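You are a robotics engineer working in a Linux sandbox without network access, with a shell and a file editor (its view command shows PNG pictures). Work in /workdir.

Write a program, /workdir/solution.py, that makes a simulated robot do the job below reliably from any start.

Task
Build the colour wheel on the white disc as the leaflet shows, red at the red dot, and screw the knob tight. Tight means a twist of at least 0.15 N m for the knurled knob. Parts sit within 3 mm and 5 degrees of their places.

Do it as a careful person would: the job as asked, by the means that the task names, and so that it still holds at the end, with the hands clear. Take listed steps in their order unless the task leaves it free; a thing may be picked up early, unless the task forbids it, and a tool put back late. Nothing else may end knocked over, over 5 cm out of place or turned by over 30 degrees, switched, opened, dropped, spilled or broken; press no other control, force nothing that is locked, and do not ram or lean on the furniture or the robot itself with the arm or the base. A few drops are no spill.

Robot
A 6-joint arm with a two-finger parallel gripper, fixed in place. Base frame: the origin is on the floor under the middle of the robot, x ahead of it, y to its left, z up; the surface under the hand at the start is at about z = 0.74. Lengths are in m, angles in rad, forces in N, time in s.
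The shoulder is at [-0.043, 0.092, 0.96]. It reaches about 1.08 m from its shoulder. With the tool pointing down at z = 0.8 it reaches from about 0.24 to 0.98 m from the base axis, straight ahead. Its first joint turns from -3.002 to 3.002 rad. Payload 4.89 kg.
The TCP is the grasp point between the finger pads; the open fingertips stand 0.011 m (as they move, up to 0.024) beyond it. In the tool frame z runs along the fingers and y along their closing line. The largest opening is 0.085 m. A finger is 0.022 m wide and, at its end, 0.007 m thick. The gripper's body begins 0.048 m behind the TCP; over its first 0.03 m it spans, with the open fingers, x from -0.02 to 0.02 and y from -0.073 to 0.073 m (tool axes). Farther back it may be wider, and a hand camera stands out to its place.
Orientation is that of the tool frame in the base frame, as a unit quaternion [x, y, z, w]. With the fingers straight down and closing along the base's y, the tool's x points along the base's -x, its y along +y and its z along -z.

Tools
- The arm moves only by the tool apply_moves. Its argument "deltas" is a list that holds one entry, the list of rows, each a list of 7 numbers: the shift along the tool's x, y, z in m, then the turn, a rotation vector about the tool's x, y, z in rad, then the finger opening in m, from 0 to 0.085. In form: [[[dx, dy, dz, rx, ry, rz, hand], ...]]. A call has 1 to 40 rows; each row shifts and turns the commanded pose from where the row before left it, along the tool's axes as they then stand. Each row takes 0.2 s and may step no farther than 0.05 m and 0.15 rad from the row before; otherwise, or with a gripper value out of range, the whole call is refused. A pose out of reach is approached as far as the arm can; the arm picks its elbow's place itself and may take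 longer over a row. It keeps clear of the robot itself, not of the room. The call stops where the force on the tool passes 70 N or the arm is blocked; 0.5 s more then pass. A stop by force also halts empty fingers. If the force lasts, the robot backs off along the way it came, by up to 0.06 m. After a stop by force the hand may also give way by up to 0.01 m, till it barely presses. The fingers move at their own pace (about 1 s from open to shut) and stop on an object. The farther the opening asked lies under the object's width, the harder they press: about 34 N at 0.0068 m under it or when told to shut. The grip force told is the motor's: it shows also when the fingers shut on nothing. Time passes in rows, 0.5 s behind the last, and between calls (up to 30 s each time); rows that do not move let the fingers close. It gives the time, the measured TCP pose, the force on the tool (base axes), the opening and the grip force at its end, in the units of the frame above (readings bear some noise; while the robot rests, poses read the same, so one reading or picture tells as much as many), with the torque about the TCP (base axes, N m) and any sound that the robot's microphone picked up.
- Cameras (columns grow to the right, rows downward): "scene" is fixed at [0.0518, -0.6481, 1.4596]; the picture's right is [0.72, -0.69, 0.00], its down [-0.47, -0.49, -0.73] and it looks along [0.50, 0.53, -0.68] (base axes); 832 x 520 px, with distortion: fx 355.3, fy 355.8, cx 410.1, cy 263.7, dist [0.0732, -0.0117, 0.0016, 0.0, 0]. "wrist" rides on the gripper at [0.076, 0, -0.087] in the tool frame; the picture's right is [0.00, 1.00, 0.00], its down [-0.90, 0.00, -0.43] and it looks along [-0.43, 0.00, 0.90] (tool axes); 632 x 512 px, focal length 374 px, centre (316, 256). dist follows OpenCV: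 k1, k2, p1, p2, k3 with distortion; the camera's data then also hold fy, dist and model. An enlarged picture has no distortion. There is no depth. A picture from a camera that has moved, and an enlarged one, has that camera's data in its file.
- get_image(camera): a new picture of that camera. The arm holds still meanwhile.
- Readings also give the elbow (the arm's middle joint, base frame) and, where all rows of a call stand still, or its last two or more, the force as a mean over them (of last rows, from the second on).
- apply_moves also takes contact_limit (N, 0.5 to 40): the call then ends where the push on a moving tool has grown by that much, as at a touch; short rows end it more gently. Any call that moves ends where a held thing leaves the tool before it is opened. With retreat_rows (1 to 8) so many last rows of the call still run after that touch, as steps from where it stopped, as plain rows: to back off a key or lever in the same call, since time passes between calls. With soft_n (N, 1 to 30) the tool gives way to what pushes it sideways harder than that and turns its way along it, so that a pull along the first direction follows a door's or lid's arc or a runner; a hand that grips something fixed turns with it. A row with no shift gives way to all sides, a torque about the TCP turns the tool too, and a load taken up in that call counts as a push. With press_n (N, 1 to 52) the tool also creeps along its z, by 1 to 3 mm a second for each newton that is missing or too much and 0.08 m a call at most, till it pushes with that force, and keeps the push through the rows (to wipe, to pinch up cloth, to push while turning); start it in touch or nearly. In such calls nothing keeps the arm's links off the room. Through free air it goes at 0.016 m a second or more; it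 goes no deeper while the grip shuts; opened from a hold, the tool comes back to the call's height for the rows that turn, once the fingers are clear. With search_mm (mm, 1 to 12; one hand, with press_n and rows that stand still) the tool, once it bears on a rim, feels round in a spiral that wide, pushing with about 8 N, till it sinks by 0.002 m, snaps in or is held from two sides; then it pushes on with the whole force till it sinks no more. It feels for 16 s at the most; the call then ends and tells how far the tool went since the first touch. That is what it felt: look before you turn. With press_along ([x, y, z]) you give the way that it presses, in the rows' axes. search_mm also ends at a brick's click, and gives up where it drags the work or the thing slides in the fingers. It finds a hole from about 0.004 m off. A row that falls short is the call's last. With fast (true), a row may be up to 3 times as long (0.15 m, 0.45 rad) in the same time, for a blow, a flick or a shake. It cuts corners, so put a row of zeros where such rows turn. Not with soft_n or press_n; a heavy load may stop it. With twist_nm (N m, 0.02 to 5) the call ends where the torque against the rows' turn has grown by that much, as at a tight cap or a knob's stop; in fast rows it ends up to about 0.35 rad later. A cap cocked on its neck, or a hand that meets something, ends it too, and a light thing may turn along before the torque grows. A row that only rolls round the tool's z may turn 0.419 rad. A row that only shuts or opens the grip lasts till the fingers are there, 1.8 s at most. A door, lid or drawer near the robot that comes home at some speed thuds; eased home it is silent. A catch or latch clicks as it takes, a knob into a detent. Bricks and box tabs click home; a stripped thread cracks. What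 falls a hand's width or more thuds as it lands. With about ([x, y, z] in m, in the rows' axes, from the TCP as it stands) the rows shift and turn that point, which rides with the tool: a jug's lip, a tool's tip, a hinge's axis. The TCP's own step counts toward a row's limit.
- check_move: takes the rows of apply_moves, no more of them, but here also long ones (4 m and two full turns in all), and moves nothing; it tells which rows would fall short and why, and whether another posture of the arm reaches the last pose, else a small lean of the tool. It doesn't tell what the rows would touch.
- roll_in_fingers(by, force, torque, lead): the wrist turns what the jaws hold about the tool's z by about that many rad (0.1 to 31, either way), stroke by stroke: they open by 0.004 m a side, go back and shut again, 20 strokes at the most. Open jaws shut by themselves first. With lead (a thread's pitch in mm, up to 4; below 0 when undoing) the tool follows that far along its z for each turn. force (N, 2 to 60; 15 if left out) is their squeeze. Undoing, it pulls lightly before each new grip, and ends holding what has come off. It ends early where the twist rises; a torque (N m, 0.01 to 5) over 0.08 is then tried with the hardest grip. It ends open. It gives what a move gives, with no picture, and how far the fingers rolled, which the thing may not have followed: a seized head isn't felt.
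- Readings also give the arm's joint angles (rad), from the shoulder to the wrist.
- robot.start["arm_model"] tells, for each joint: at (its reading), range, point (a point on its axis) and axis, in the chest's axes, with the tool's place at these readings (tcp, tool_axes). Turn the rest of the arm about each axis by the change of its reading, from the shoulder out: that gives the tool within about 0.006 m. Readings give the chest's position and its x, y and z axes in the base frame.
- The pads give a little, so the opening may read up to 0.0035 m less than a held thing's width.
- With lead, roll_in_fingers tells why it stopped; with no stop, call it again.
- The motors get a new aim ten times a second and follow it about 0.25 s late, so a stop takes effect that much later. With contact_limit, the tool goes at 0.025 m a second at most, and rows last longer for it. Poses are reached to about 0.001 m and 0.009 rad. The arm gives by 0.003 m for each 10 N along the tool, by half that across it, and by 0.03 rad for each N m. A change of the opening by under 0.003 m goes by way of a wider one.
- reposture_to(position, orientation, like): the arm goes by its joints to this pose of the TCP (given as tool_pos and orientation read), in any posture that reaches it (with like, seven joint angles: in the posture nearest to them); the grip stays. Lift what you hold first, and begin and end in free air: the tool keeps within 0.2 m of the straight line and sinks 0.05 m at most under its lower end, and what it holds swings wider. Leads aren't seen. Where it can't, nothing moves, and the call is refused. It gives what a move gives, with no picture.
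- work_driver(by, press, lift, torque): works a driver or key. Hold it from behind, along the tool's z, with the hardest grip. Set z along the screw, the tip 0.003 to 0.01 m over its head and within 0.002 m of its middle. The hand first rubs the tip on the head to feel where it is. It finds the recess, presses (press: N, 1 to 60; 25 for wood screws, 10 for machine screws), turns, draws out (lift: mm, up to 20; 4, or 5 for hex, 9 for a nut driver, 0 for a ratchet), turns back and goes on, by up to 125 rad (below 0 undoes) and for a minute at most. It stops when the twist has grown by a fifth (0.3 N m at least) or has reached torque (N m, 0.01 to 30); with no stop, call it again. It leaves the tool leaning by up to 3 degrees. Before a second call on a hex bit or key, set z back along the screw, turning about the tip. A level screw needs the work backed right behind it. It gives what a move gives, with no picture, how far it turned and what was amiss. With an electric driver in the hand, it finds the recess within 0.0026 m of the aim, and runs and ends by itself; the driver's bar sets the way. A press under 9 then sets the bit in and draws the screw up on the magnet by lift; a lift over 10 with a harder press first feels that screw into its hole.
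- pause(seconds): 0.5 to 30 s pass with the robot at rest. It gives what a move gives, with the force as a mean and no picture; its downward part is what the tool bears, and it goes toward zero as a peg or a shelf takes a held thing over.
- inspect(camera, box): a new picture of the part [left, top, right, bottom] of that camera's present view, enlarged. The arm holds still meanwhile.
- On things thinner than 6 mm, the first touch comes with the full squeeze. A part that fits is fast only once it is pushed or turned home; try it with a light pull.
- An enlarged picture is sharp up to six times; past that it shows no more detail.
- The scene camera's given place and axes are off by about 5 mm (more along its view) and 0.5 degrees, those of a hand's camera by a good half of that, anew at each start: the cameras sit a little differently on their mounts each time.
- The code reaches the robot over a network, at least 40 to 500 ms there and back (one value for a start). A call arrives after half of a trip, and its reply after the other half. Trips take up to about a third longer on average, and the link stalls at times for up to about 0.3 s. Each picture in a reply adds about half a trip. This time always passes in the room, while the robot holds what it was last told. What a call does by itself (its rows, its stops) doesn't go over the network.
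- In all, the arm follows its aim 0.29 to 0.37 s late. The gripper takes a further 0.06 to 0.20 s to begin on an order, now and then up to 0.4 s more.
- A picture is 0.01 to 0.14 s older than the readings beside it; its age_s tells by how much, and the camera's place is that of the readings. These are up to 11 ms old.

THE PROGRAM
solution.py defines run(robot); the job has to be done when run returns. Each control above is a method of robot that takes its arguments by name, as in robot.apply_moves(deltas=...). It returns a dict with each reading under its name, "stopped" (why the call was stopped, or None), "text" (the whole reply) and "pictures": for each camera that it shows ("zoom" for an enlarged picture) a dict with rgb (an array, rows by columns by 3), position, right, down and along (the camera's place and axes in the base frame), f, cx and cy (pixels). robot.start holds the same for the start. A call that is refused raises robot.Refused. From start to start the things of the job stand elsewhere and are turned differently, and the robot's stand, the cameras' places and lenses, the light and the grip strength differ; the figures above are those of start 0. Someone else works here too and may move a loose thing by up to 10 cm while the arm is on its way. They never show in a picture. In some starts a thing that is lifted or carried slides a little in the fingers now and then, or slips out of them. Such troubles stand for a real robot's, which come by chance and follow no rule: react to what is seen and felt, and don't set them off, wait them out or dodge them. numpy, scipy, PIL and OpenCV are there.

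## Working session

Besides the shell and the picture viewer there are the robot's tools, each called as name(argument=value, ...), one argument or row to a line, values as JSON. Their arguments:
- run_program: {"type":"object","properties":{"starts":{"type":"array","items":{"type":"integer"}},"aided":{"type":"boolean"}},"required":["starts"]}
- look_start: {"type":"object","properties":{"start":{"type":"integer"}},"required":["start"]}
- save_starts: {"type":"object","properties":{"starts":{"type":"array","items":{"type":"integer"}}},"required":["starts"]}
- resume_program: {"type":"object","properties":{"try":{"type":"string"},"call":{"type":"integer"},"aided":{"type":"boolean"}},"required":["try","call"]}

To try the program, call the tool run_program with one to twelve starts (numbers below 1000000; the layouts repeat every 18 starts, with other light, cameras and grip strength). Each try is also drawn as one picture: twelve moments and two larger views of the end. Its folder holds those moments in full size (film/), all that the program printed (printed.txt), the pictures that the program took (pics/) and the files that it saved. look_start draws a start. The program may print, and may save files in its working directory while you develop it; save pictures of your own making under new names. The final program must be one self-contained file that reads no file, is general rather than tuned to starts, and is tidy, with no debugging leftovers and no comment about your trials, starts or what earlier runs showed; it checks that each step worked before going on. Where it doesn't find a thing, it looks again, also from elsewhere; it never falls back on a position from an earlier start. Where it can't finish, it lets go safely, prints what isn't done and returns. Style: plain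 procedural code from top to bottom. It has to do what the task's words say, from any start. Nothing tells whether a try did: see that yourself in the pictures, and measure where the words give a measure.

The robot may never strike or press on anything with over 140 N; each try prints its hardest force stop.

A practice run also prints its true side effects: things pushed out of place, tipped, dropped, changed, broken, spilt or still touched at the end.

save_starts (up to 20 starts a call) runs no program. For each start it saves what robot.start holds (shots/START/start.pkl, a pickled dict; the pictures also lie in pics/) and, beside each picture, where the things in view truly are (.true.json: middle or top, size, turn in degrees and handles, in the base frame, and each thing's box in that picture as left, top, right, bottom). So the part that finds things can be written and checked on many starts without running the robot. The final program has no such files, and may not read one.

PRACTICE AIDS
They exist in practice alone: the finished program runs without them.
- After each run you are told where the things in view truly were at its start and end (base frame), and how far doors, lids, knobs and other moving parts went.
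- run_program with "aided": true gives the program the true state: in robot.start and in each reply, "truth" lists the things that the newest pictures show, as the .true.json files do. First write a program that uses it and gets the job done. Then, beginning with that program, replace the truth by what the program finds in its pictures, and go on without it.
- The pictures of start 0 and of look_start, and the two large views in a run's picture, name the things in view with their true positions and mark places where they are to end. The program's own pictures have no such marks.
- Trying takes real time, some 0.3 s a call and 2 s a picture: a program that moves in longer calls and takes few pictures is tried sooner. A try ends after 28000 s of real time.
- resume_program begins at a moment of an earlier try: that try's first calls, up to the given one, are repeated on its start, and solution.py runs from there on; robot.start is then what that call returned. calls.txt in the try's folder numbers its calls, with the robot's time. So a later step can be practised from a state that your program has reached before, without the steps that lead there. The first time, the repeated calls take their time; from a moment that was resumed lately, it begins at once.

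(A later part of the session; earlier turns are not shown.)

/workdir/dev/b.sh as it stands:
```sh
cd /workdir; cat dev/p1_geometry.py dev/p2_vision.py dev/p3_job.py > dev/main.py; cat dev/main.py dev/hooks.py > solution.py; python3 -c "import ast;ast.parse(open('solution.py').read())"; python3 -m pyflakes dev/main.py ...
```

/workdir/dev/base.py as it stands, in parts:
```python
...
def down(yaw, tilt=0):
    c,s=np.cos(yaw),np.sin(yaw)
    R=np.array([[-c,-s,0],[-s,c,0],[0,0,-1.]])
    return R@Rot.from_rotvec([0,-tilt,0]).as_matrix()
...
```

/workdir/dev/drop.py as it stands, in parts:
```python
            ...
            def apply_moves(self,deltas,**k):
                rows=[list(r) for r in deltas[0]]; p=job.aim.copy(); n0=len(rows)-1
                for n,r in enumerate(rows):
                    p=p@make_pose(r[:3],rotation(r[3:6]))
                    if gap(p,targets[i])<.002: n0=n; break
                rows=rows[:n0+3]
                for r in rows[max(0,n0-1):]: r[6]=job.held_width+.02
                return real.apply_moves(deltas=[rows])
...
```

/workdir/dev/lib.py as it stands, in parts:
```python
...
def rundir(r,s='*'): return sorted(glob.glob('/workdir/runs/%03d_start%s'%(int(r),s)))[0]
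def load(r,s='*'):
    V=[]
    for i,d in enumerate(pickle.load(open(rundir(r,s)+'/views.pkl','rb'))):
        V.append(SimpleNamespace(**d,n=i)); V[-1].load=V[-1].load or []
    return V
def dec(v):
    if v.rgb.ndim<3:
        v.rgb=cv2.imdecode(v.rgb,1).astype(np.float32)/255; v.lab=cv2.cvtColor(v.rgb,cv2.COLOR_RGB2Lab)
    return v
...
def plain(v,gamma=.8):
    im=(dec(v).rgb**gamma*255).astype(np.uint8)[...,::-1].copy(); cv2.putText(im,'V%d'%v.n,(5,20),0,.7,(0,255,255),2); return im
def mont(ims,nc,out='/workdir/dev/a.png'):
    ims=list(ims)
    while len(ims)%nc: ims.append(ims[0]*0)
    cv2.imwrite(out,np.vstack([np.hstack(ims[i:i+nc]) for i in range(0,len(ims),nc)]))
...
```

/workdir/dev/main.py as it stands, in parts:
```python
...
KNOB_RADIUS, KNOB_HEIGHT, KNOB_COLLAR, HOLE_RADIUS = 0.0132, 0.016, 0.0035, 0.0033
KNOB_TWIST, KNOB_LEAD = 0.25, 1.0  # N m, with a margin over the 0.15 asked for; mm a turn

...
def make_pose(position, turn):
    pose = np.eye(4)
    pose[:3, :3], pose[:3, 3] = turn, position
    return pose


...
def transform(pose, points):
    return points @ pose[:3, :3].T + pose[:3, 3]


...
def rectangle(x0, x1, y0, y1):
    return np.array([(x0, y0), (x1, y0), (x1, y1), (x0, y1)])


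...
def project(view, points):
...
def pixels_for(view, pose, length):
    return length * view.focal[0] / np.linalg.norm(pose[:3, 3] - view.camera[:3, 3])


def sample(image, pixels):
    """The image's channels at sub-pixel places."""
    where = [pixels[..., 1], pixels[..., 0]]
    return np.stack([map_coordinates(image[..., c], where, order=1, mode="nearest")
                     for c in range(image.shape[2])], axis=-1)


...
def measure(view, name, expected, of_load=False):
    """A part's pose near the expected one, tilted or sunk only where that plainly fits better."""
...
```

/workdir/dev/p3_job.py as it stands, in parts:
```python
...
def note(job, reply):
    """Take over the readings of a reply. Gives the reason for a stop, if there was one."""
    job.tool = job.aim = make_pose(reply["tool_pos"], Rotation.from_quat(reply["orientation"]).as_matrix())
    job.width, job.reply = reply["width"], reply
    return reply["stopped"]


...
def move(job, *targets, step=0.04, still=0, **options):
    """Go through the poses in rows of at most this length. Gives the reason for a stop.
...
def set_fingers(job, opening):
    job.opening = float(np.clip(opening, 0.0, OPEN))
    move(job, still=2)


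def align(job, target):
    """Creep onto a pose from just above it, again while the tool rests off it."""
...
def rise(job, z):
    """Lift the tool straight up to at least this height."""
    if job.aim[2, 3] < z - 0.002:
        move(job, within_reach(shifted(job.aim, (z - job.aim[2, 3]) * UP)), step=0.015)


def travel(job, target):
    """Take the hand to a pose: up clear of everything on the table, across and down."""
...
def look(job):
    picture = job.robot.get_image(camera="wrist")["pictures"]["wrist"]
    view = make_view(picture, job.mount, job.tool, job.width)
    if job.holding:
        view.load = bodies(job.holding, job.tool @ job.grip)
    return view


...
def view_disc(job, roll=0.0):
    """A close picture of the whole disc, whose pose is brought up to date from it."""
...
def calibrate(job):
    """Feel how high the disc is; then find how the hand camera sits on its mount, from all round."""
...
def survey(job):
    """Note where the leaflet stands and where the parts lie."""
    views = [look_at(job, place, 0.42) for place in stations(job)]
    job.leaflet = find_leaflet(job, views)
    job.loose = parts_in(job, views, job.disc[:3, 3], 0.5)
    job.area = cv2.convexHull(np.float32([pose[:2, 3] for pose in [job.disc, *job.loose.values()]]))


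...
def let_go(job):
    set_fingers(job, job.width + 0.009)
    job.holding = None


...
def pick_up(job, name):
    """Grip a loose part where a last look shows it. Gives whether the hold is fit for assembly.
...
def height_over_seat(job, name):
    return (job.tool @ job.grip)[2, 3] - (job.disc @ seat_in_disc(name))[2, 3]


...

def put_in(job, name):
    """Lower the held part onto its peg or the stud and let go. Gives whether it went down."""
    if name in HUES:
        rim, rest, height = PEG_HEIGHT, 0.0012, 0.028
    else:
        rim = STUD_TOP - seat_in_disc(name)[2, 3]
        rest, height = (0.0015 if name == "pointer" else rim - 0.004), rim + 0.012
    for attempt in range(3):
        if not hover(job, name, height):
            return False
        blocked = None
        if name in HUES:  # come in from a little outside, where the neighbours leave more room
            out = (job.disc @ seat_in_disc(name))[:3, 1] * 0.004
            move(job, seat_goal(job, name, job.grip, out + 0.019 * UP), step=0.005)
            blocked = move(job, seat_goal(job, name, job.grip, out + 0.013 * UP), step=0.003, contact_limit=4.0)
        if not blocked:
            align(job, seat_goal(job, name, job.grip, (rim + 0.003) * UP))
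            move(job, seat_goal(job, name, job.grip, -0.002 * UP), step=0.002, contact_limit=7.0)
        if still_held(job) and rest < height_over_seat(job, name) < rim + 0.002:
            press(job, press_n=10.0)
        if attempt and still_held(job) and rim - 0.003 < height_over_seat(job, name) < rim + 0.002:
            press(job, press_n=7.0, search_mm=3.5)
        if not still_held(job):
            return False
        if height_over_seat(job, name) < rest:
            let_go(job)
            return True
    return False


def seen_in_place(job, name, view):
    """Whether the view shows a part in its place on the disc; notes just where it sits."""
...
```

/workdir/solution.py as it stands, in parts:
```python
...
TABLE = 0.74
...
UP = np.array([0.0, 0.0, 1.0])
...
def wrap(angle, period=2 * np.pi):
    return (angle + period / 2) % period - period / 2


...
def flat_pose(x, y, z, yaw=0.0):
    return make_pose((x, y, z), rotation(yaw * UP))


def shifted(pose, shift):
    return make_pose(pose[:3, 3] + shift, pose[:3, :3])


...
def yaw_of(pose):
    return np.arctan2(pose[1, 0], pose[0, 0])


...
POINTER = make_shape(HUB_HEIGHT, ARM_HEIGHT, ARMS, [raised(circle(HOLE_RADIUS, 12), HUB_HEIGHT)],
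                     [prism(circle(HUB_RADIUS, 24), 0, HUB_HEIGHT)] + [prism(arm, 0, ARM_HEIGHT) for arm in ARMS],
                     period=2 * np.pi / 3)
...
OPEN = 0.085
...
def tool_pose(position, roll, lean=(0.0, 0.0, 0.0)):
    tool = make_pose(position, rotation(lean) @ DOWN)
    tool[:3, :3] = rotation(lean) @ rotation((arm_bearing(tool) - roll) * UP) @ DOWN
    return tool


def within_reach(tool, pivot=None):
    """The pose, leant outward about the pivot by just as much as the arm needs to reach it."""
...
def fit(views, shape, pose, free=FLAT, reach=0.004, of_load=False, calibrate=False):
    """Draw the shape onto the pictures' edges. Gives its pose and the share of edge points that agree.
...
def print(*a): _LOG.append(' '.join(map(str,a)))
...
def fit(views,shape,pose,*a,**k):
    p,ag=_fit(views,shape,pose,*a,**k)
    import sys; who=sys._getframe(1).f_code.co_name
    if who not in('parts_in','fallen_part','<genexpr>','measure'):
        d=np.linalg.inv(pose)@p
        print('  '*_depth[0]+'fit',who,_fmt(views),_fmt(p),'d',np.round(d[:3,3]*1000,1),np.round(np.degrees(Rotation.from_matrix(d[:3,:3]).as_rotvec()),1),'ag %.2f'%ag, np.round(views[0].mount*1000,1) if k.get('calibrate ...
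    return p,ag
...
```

run_program(
  starts=[19],
  aided=true,
)

```text
start 19: the program ran to its end; ended at 309 s after 202 calls; force stops 0; side effects: none; picture: runs/025_start19/film.png
truly, at the start (base frame, m): wheel disc middle [0.33, 0.66, 0.773], turned 0.0 degrees; red colour block middle [0.513, 0.625, 0.748], turned -105.0 degrees; orange colour block middle [0.155, 0.727, 0.748], turned 165.0 degrees; yellow colour block middle [0.588, 0.824, 0.748], turned 90.0 degrees; green colour block middle [0.058, 0.446, 0.748], turned -154.0 degrees; teal colour block middle [0.552, 0.498, 0.748], turned 87.0 degrees; blue colour block middle [0.011, 0.714, 0.748], turned -82.0 degrees; purple colour block middle [0.126, 0.574, 0.748], turned -88.0 degrees; pink colour block middle [0.654, 0.711, 0.748], turned -134.0 degrees; three-armed pointer middle [0.274, 0.451, 0.747], turned 67.0 degrees; knurled knob middle [0.44, 0.462, 0.748], turned 177.0 degrees; brass spacer middle [0.745, 0.52, 0.746], turned -5.0 degrees
truly, at the end (base frame, m): wheel disc middle [0.33, 0.66, 0.773], turned 0.0 degrees; red colour block middle [0.513, 0.625, 0.748], turned -105.0 degrees; orange colour block middle [0.155, 0.727, 0.748], turned 165.0 degrees; yellow colour block middle [0.588, 0.824, 0.748], turned 90.0 degrees; green colour block middle [0.058, 0.446, 0.748], turned -154.0 degrees; teal colour block middle [0.552, 0.498, 0.748], turned 87.0 degrees; blue colour block middle [0.011, 0.714, 0.748], turned -82.0 degrees; purple colour block middle [0.126, 0.574, 0.748], turned -88.0 degrees; pink colour block middle [0.654, 0.711, 0.748], turned -134.0 degrees; three-armed pointer middle [0.272, 0.452, 0.747], turned 65.0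 degrees; knurled knob middle [0.44, 0.462, 0.748], turned 177.0 degrees; leaflet middle [0.314, 0.908, 0.873], turned 6.0 degrees
[]
```

```bash
cd /workdir; grep "PEEK" runs/025_start19/log.txt | cut -c1-170
```

```text
PEEK -30 planned -53.2 gripped -53.0 0.0222 after -53.0 0.0222
PEEK -25 planned -53.2 gripped -53.0 0.022 after -53.0 0.022
PEEK -20 planned -53.3 gripped -53.0 0.0217 after -53.0 0.0217
PEEK -15 planned -53.5 gripped -54.0 0.0212 after -56.0 0.0209
PEEK -10 planned -56.1 gripped -58.0 0.0204 after -58.0 0.0204
PEEK -5 planned -58.5 gripped -56.0 0.0205 after -56.0 0.0205
PEEK 0 planned -55.7 gripped -56.0 0.0214 after -55.0 0.0214
PEEK 5 planned -54.9 gripped -55.0 0.0213 after -55.0 0.0213
PEEK 10 planned -54.8 gripped -55.0 0.0218 after -55.0 0.0218
PEEK 15 planned -54.6 gripped -55.0 0.0221 after -55.0 0.0221
PEEK 20 planned -54.6 gripped -55.0 0.0219 after -55.0 0.0219
PEEK 25 planned -54.8 gripped -55.0 0.0216 after -55.0 0.0216
PEEK 30 planned -55.0 gripped -55.0 0.0211 after -55.0 0.0211
```

```bash
cd /workdir; grep -A12 "> tighten" runs/023_start24/log.txt | cut -c1-330; for f in runs/018*/log.txt runs/023*/log.txt; do grep "fit_disc" $f | grep -o " y[-0-9.]* t" | tail -3 | tr -d '\nyt'; echo -n " | "; done; grep -n "_note=note" -A5 dev/hooks.py >/dev/null
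```

```text
> tighten () t=586
  ! t=653 <793.0 377.9 821.3 y47.2 t1.2> F [-0.7, 0.3, -0.1] w 0.0415  ['fingers rolled: 18.326', 'strokes: 7']
  ! t=717 <793.1 377.7 818.9 y47.3 t1.2> F [0.2, 0.1, 0.0] w 0.0415  ['fingers rolled: 15.708', 'strokes: 6']
  ! t=754 <792.1 378.2 817.9 y-133.1 t1.2> F [0.4, -1.3, -0.3] w 0.0409 the twist at the wrist rose to the torque asked for ['fingers rolled: 3.979', 'strokes: 4', 'stopped: the twist at the wrist rose to the torque asked for']
    ! t=760 <794.1 377.2 832.8 y-161.9 t0.3> F [-1.0, 0.8, 0.7] w 0.0001 stopped in row 11: the force on the tool changed by as much as was asked; the commanded pose now lies on the r []
  touch_down (0.8093, 0.0000) = 0.8089
fit fit_disc (V44) <793.0 378.9 739.9 y-46.4 t0.0> d [-1.3  0.6  0. ] [ 0.   0.  -3.5] ag 0.89 
fit seen_in_place (V44) <837.6 330.1 761.9 y-136.1 t0.0> d [1.3 0.1 0. ] [0.  0.  0.3] ag 0.65 
fit seen_in_place (V44) <789.7 313.0 761.9 y178.9 t0.0> d [ 1.7 -0.   0. ] [0.  0.  0.2] ag 0.72 
fit seen_in_place (V44) <745.0 333.3 761.9 y133.6 t0.0> d [0.1 0.2 0. ] [0. 0. 0.] ag 1.00 
fit seen_in_place (V44) <727.0 380.5 761.9 y88.5 t0.0> d [0. 0. 0.] [ 0.   0.  -0.1] ag 0.98 
fit seen_in_place (V44) <747.7 426.9 761.9 y43.4 t0.0> d [0.3 0.  0. ] [ 0.   0.  -0.2] ag 0.99 
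fit seen_in_place (V44) <793.5 444.8 761.9 y-1.5 t0.0> d [-1.1 -0.1  0. ] [ 0.   0.  -0.1] ag 0.60 
 -134.7  -134.7  -134.7  |  179.6  179.6  179.7  |  -86.2  -86.3  |  -179.9  -179.9  -180.0  |  -178.4  -178.4  -178.4  |  -135.5  -135.5  -135.5  |  -128.3  -130.2  -130.2  |  -132.6  -132.6  -133.0  |  -92.9  -93.0  -92.7  |  -89.8  -89.9  -90.3  |  -130.4  -130.4  -130.3  |  44.4  44.4  44.6  |  -135.2  -135.2  -133.7  |  -140.2  -140.2  -140.1  |  -42.9  -42.9  -46.4  |  -135.0  -135.0  -135.3  |  -172.9  -172.8  -172.9  | 
```

```bash
cd /workdir; python3 - <<'E'
s=open('dev/p3_job.py').read()
s=s.replace('''def put_in(job, name):''','''def turn_true(job):
    """Turn the seated pointer back to its place, as its hub can turn in the fingers on the way down."""
    view, expected = look(job), job.tool @ job.grip
    pose, agreement = max((fit([view], POINTER, expected @ flat_pose(0, 0, 0, turn), of_load=True)
                           for turn in (0.0, -0.2, 0.2)), key=lambda found: found[1])
    turn = wrap(yaw_of(job.disc) - yaw_of(pose), POINTER.period)
    if agreement > 0.65 and abs(turn) > np.radians(1.5):
        move(job, job.aim @ job.grip @ flat_pose(0, 0, 0, turn) @ np.linalg.inv(job.grip), still=2)


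def put_in(job, name):''')
s=s.replace('''        if height_over_seat(job, name) < rest:
            let_go(job)''','''        if height_over_seat(job, name) < rest:
            if name == "pointer":
                turn_true(job)
            let_go(job)''')
open('dev/p3_job.py','w').write(s)
E
sh dev/b.sh; cat >> solution.py <<'E'

def _run(robot):
    job = SimpleNamespace(robot=robot, table=TABLE, mount=np.zeros(6), opening=OPEN, holding=None, grip=None,
                          held_width=0.0, disc=None, leaflet=None, area=None, loose={}, fitted={}, failed=[])
    note(job, robot.start); calibrate(job)
    job.opening=.04; g=tool_pose(job.disc[:3,3]+(.028+.024)*UP,0.)
    travel(job,within_reach(shifted(g,.03*UP))); align(job,shifted(g,.02*UP)); move(job,g,step=.002,contact_limit=5.); set_fingers(job,0.)
    T=[]
    for i in range(4):
        note(job,robot.apply_moves(deltas=[[[0,0,0,0,0,.02,0.]]*3])); T.append((job.reply['ft_torque'][2],job.reply['ft_force'][2]))
    print('PEEK',T); set_fingers(job,.04); rise(job,.9)
    survey(job); pick_up(job,'pointer'); put_in(job,'pointer'); seen_in_place(job,'pointer',view_disc(job))
E
```

```text
(no output)
```

run_program(
  starts=[19,24,15,22],
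  aided=true,
)

```text
start 19: the program ran to its end; ended at 134 s after 59 calls; force stops 0; side effects: none; picture: runs/026_start19/film.png
truly, at the start (base frame, m): wheel disc middle [0.33, 0.66, 0.773], turned 0.0 degrees; red colour block middle [0.513, 0.625, 0.748], turned -105.0 degrees; orange colour block middle [0.155, 0.727, 0.748], turned 165.0 degrees; yellow colour block middle [0.588, 0.824, 0.748], turned 90.0 degrees; green colour block middle [0.058, 0.446, 0.748], turned -154.0 degrees; teal colour block middle [0.552, 0.498, 0.748], turned 87.0 degrees; blue colour block middle [0.011, 0.714, 0.748], turned -82.0 degrees; purple colour block middle [0.126, 0.574, 0.748], turned -88.0 degrees; pink colour block middle [0.654, 0.711, 0.748], turned -134.0 degrees; three-armed pointer middle [0.274, 0.451, 0.747], turned 67.0 degrees; knurled knob middle [0.44, 0.462, 0.748], turned 177.0 degrees; brass spacer middle [0.745, 0.52, 0.746], turned -5.0 degrees
truly, at the end (base frame, m): wheel disc middle [0.33, 0.66, 0.773], turned 0.0 degrees; red colour block middle [0.513, 0.625, 0.748], turned -105.0 degrees; orange colour block middle [0.155, 0.727, 0.748], turned 165.0 degrees; yellow colour block middle [0.588, 0.824, 0.748], turned 90.0 degrees; teal colour block middle [0.552, 0.498, 0.748], turned 87.0 degrees; blue colour block middle [0.011, 0.714, 0.748], turned -82.0 degrees; pink colour block middle [0.654, 0.711, 0.748], turned -134.0 degrees; three-armed pointer middle [0.33, 0.647, 0.786], turned 1.0 degrees; knurled knob middle [0.44, 0.462, 0.748], turned 177.0 degrees; leaflet middle [0.314, 0.908, 0.873], turned 6.0 degrees; thumb nut middle [0.745, 0.655, 0.748], turned 0.0 degrees; pressure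 block middle [0.745, 0.585, 0.747], turned 4.0 degrees
[]

start 24: the program crashed; ended at 102 s after 45 calls; force stops 0; side effects: none; picture: runs/026_start24/film.png
truly, at the start (base frame, m): wheel disc middle [0.793, 0.378, 0.773], turned 47.0 degrees; red colour block middle [0.877, 0.181, 0.748], turned 130.0 degrees; orange colour block middle [0.645, 0.551, 0.748], turned 154.0 degrees; yellow colour block middle [1.068, 0.278, 0.748], turned -123.0 degrees; green colour block middle [0.501, 0.546, 0.748], turned 38.0 degrees; teal colour block middle [0.665, 0.182, 0.748], turned 37.0 degrees; blue colour block middle [0.615, 0.675, 0.748], turned -72.0 degrees; purple colour block middle [0.585, 0.416, 0.748], turned 134.0 degrees; pink colour block middle [0.955, 0.252, 0.748], turned -60.0 degrees; three-armed pointer middle [0.574, 0.257, 0.747], turned 167.0 degrees; knurled knob middle [0.817, 0.13, 0.748], turned -114.0 degrees
truly, at the end (base frame, m): wheel disc middle [0.793, 0.378, 0.773], turned 47.0 degrees; red colour block middle [0.877, 0.181, 0.748], turned 130.0 degrees; orange colour block middle [0.645, 0.551, 0.748], turned 154.0 degrees; yellow colour block middle [1.068, 0.278, 0.748], turned -123.0 degrees; green colour block middle [0.501, 0.546, 0.748], turned 38.0 degrees; teal colour block middle [0.665, 0.182, 0.748], turned 37.0 degrees; blue colour block middle [0.615, 0.675, 0.748], turned -72.0 degrees; purple colour block middle [0.585, 0.416, 0.748], turned 134.0 degrees; pink colour block middle [0.955, 0.252, 0.748], turned -60.0 degrees; three-armed pointer middle [0.53, 0.334, 0.747], turned 176.0 degrees; knurled knob middle [0.817, 0.13, 0.748], turned -114.0 degrees
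[]
Traceback (most recent call last):
ValueError: not enough values to unpack (expected 2, got 0)

During handling of the above exception, another exception occurred:

Traceback (most recent call last):
  File "solution.py", line 1188, in run
    try: _run(robot)
         ~~~~^^^^^^^
  File "solution.py", line 1202, in _run
    survey(job); pick_up(job,'pointer'); put_in(job,'pointer'); seen_in_place(job,'pointer',view_disc(job))
                                         ~~~~~~^^^^^^^^^^^^^^^
  File "solution.py", line 1140, in g
    try: r=f(*a,**k)
           ~^^^^^^^^
  File "solution.py", line 1006, in put_in
    if not hover(job, name, height):
           ~~~~~^^^^^^^^^^^^^^^^^^^
  File "solution.py", line 1177, in hover
    r=_hover(job,name,height)
  File "solution.py", line 962, in hover
    bring_to_seat(job, name, height)
    ~~~~~~~~~~~~~^^^^^^^^^^^^^^^^^^^
  File "solution.py", line 953, in bring_to_seat
    goal = seat_goal(job, name, job.grip, height * UP)
  File "solution.py", line 805, in seat_goal
    goals = [seat @ flat_pose(0, 0, 0, turn) @ np.linalg.inv(grip) for turn in turns]
                                               ~~~~~~~~~~~~~^^^^^^
numpy.linalg.LinAlgError: 0-dimensional array given. Array must be at least two-dimensional

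start 15: the program ran to its end; ended at 168 s after 76 calls; force stops 0; side effects: none; picture: runs/026_start15/film.png
truly, at the start (base frame, m): wheel disc middle [0.678, 0.441, 0.773], turned -45.0 degrees; red colour block middle [0.804, 0.281, 0.748], turned 19.0 degrees; orange colour block middle [0.559, 0.58, 0.748], turned 59.0 degrees; yellow colour block middle [1.038, 0.358, 0.748], turned 50.0 degrees; green colour block middle [0.406, 0.374, 0.748], turned 3.0 degrees; teal colour block middle [0.865, 0.19, 0.748], turned -10.0 degrees; blue colour block middle [0.505, 0.697, 0.748], turned 119.0 degrees; purple colour block middle [0.444, 0.513, 0.748], turned -36.0 degrees; pink colour block middle [0.892, 0.353, 0.748], turned 89.0 degrees; three-armed pointer middle [0.509, 0.283, 0.747], turned 172.0 degrees; knurled knob middle [0.603, 0.225, 0.748], turned -173.0 degrees
truly, at the end (base frame, m): wheel disc middle [0.628, 0.419, 0.773], turned -46.0 degrees; red colour block middle [0.804, 0.281, 0.748], turned 19.0 degrees; orange colour block middle [0.559, 0.58, 0.748], turned 59.0 degrees; yellow colour block middle [1.038, 0.358, 0.748], turned 50.0 degrees; green colour block middle [0.406, 0.374, 0.748], turned 3.0 degrees; teal colour block middle [0.865, 0.19, 0.748], turned -10.0 degrees; blue colour block middle [0.505, 0.697, 0.748], turned 119.0 degrees; purple colour block middle [0.444, 0.513, 0.748], turned -36.0 degrees; pink colour block middle [0.892, 0.353, 0.748], turned 89.0 degrees; three-armed pointer middle [0.625, 0.432, 0.786], turned -167.0 degrees; knurled knob middle [0.603, 0.225, 0.748], turned -173.0 degrees; leaflet middle [0.883, 0.615, 0.873], turned -47.0 degrees
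[]

start 22: the program ran to its end; ended at 161 s after 62 calls; force stops 0; side effects: none; picture: runs/026_start22/film.png
truly, at the start (base frame, m): wheel disc middle [0.665, 0.339, 0.773], turned -45.0 degrees; red colour block middle [0.792, 0.137, 0.748], turned 132.0 degrees; orange colour block middle [0.612, 0.539, 0.748], turned -34.0 degrees; yellow colour block middle [0.977, 0.212, 0.748], turned -60.0 degrees; green colour block middle [0.348, 0.21, 0.748], turned -39.0 degrees; teal colour block middle [0.611, 0.05, 0.748], turned -138.0 degrees; blue colour block middle [0.51, 0.632, 0.748], turned -115.0 degrees; purple colour block middle [0.46, 0.222, 0.748], turned -59.0 degrees; pink colour block middle [0.845, 0.224, 0.748], turned -138.0 degrees; three-armed pointer middle [0.453, 0.404, 0.747], turned 11.0 degrees; knurled knob middle [0.729, 0.091, 0.748], turned 148.0 degrees
truly, at the end (base frame, m): wheel disc middle [0.665, 0.34, 0.773], turned -47.0 degrees; red colour block middle [0.792, 0.137, 0.748], turned 132.0 degrees; orange colour block middle [0.612, 0.539, 0.748], turned -34.0 degrees; yellow colour block middle [0.977, 0.212, 0.748], turned -60.0 degrees; green colour block middle [0.348, 0.21, 0.748], turned -39.0 degrees; teal colour block middle [0.611, 0.05, 0.748], turned -138.0 degrees; blue colour block middle [0.51, 0.632, 0.748], turned -115.0 degrees; purple colour block middle [0.46, 0.222, 0.748], turned -59.0 degrees; pink colour block middle [0.845, 0.224, 0.748], turned -138.0 degrees; three-armed pointer middle [0.655, 0.331, 0.786], turned -47.0 degrees; knurled knob middle [0.729, 0.091, 0.748], turned 148.0 degrees; leaflet middle [0.845, 0.525, 0.873], turned -44.0 degrees
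[]
```

```bash
cd /workdir; grep "PEEK\|let_go\|seen_in" runs/026_start*/log.txt | cut -c10-170
```

```text
start15/log.txt:PEEK [(0.21, 2.7), (0.13, 3.0), (0.26, 3.0), (0.34, -0.3)]
start15/log.txt:  let_go <-0.8 -0.2 -0.5 y-119.8 t0.3> [-0.9, -1.5, 6.6] tool tilt 0.3 roll 42
start15/log.txt:fit seen_in_place (V20) <628.7 419.3 779.5 y-136.5 t0.0> d [-0.5 -0.4  0. ] [ 0.   0.  -0.2] ag 0.89 
start19/log.txt:PEEK [(0.15, 0.6), (0.09, 0.0), (0.09, 0.0), (0.19, 0.1)]
start19/log.txt:  let_go <-0.3 0.7 -0.3 y120.3 t0.2> [-0.9, -0.3, 4.9] tool tilt 0.1 roll 27
start19/log.txt:fit seen_in_place (V14) <330.3 659.7 779.3 y-89.0 t0.0> d [0.2 0.3 0. ] [0. 0. 1.] ag 0.87 
start22/log.txt:PEEK [(0.36, -0.5), (0.32, 0.3), (0.23, 0.9), (0.28, 0.7)]
start22/log.txt:  let_go <-0.8 -0.2 -0.5 y120.0 t0.0> [-0.7, -1.9, 6.5] tool tilt 0.3 roll 36
start22/log.txt:fit seen_in_place (V14) <664.5 340.4 779.1 y-136.5 t0.0> d [-0.5 -0.4  0. ] [0.  0.  0.2] ag 0.85 
start24/log.txt:PEEK [(0.28, 0.7), (0.26, 0.0), (0.21, -0.1), (0.16, 0.9)]
```

```bash
cd /workdir; grep -l "slipped" runs/0[01][0-8]*/log.txt runs/02[23]*/log.txt; for f in runs/023_start22 runs/023_start26; do grep -B4 -A5 "slipped" $f/log.txt | grep -v "plan_grip\|hover F" | cut -c1-260; done; grep -c . runs/026_start19/log.txt; grep "turn_true" runs/026_start19/log.txt | cut -c1-140
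```

```text
runs/018_start11/log.txt
runs/023_start22/log.txt
runs/023_start26/log.txt
    measure knob V43 <729.1 90.6 739.7 y0.0 t0.0> d [ 0.1 -0.2  0. ] [0. 0. 0.] ag 0.80
  pick_up (knob) = True
  > put_in (knob) t=621
the knob part slipped out of the fingers
  put_in (knob) = False
  > locate (knob) t=623
    parts_in (0.2800) = {knob:<728.2 86.7 739.7 y0.0 t0.0>}
  > pick_up (knob) t=625
    measure yellow V17 <773.7 -469.4 740.1 y-84.9 t0.0> d [-0.4 -0.   0. ] [ 0.  0. -0.] ag 1.00
  pick_up (yellow) = True
  > put_in (yellow) t=192
the yellow part slipped out of the fingers
  put_in (yellow) = False
  > locate (yellow) t=194
    parts_in (0.2800) = {pink:<640.1 -448.5 740.1 y-175.2 t0.0>, yellow:<769.6 -468.2 740.1 y-84.0 t0.0>}
  > pick_up (yellow) t=197
24
```

```bash
cd /workdir; sed -i 's/KNOB_TWIST, KNOB_LEAD = 0.25/KNOB_TWIST, KNOB_LEAD = 0.22/' dev/p1_geometry.py; sh dev/b.sh; mkdir -p dev/v26; cp dev/p?_*.py dev/main.py dev/v26/; cat > dev/t8.py <<'E'
exec(open('/workdir/dev/lib.py').read())
V=load(20,12); v=dec(V[85]); t=[t for t in v.truth if 'knob' in t['name']][0]; print(t)
c=project(v,np.array(t['centre'])); print(pixels_for(v,flat_pose(*t['centre']),.001))
ims=[cv2.resize(cv2.getRectSubPix(plain(v),(70,70),tuple(c.tolist())),None,fx=8,fy=8,interpolation=cv2.INTER_CUBIC)]
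import re
for s in (0,11):
    V=load(19,s); L=[l for l in open(rundir(19,s)+'/log.txt')]
    i=[k for k,l in enumerate(L) if l.startswith('DROP') and int(l.split('tilt ')[1].split()[0])>100][0]; name=L[i].split()[1]
    ns=[int(re.search(r'V(\d+)',l)[1]) for l in L[i:] if 'measure '+name in l and float(re.search(r'<\S+ \S+ (\S+)',l)[1])<745]
    v=dec(V[ns[0]]); p,a=measure(v,name,v.loose[name]); print(s,name,ns,a)
    pl=make_pose(transform(p,np.array([0,0,.016])),p[:3,:3]); g=np.stack(np.meshgrid(np.arange(-.028,.028,.0001),np.arange(-.028,.028,.0001),[0]),-1)[:,:,0]
    im=(sample(v.rgb,project(v,transform(pl,g)))**.8*255).astype(np.uint8)[...,::-1].copy()[:560,:560]
    cv2.rectangle(im,(280-122,280-72),(280+122,280+72),(255,255,255),1); ims.append(im)
mont(ims,3)
E
python3 dev/t8.py
```

```text
{'name': 'knurled knob', 'centre': [0.519, 0.616, 0.754], 'size': [0.028, 0.028, 0.016], 'yaw': 27.0, 'tilt': 90, 'foot_top_z': [0.735, 0.773]}
1.2055361419173316
0 red [14, 19, 24, 29, 31, 36, 41, 46, 51, 56, 61] 0.9947368421052631
11 green [50, 55, 60, 65, 70, 75, 77, 82, 87, 92] 1.0
```

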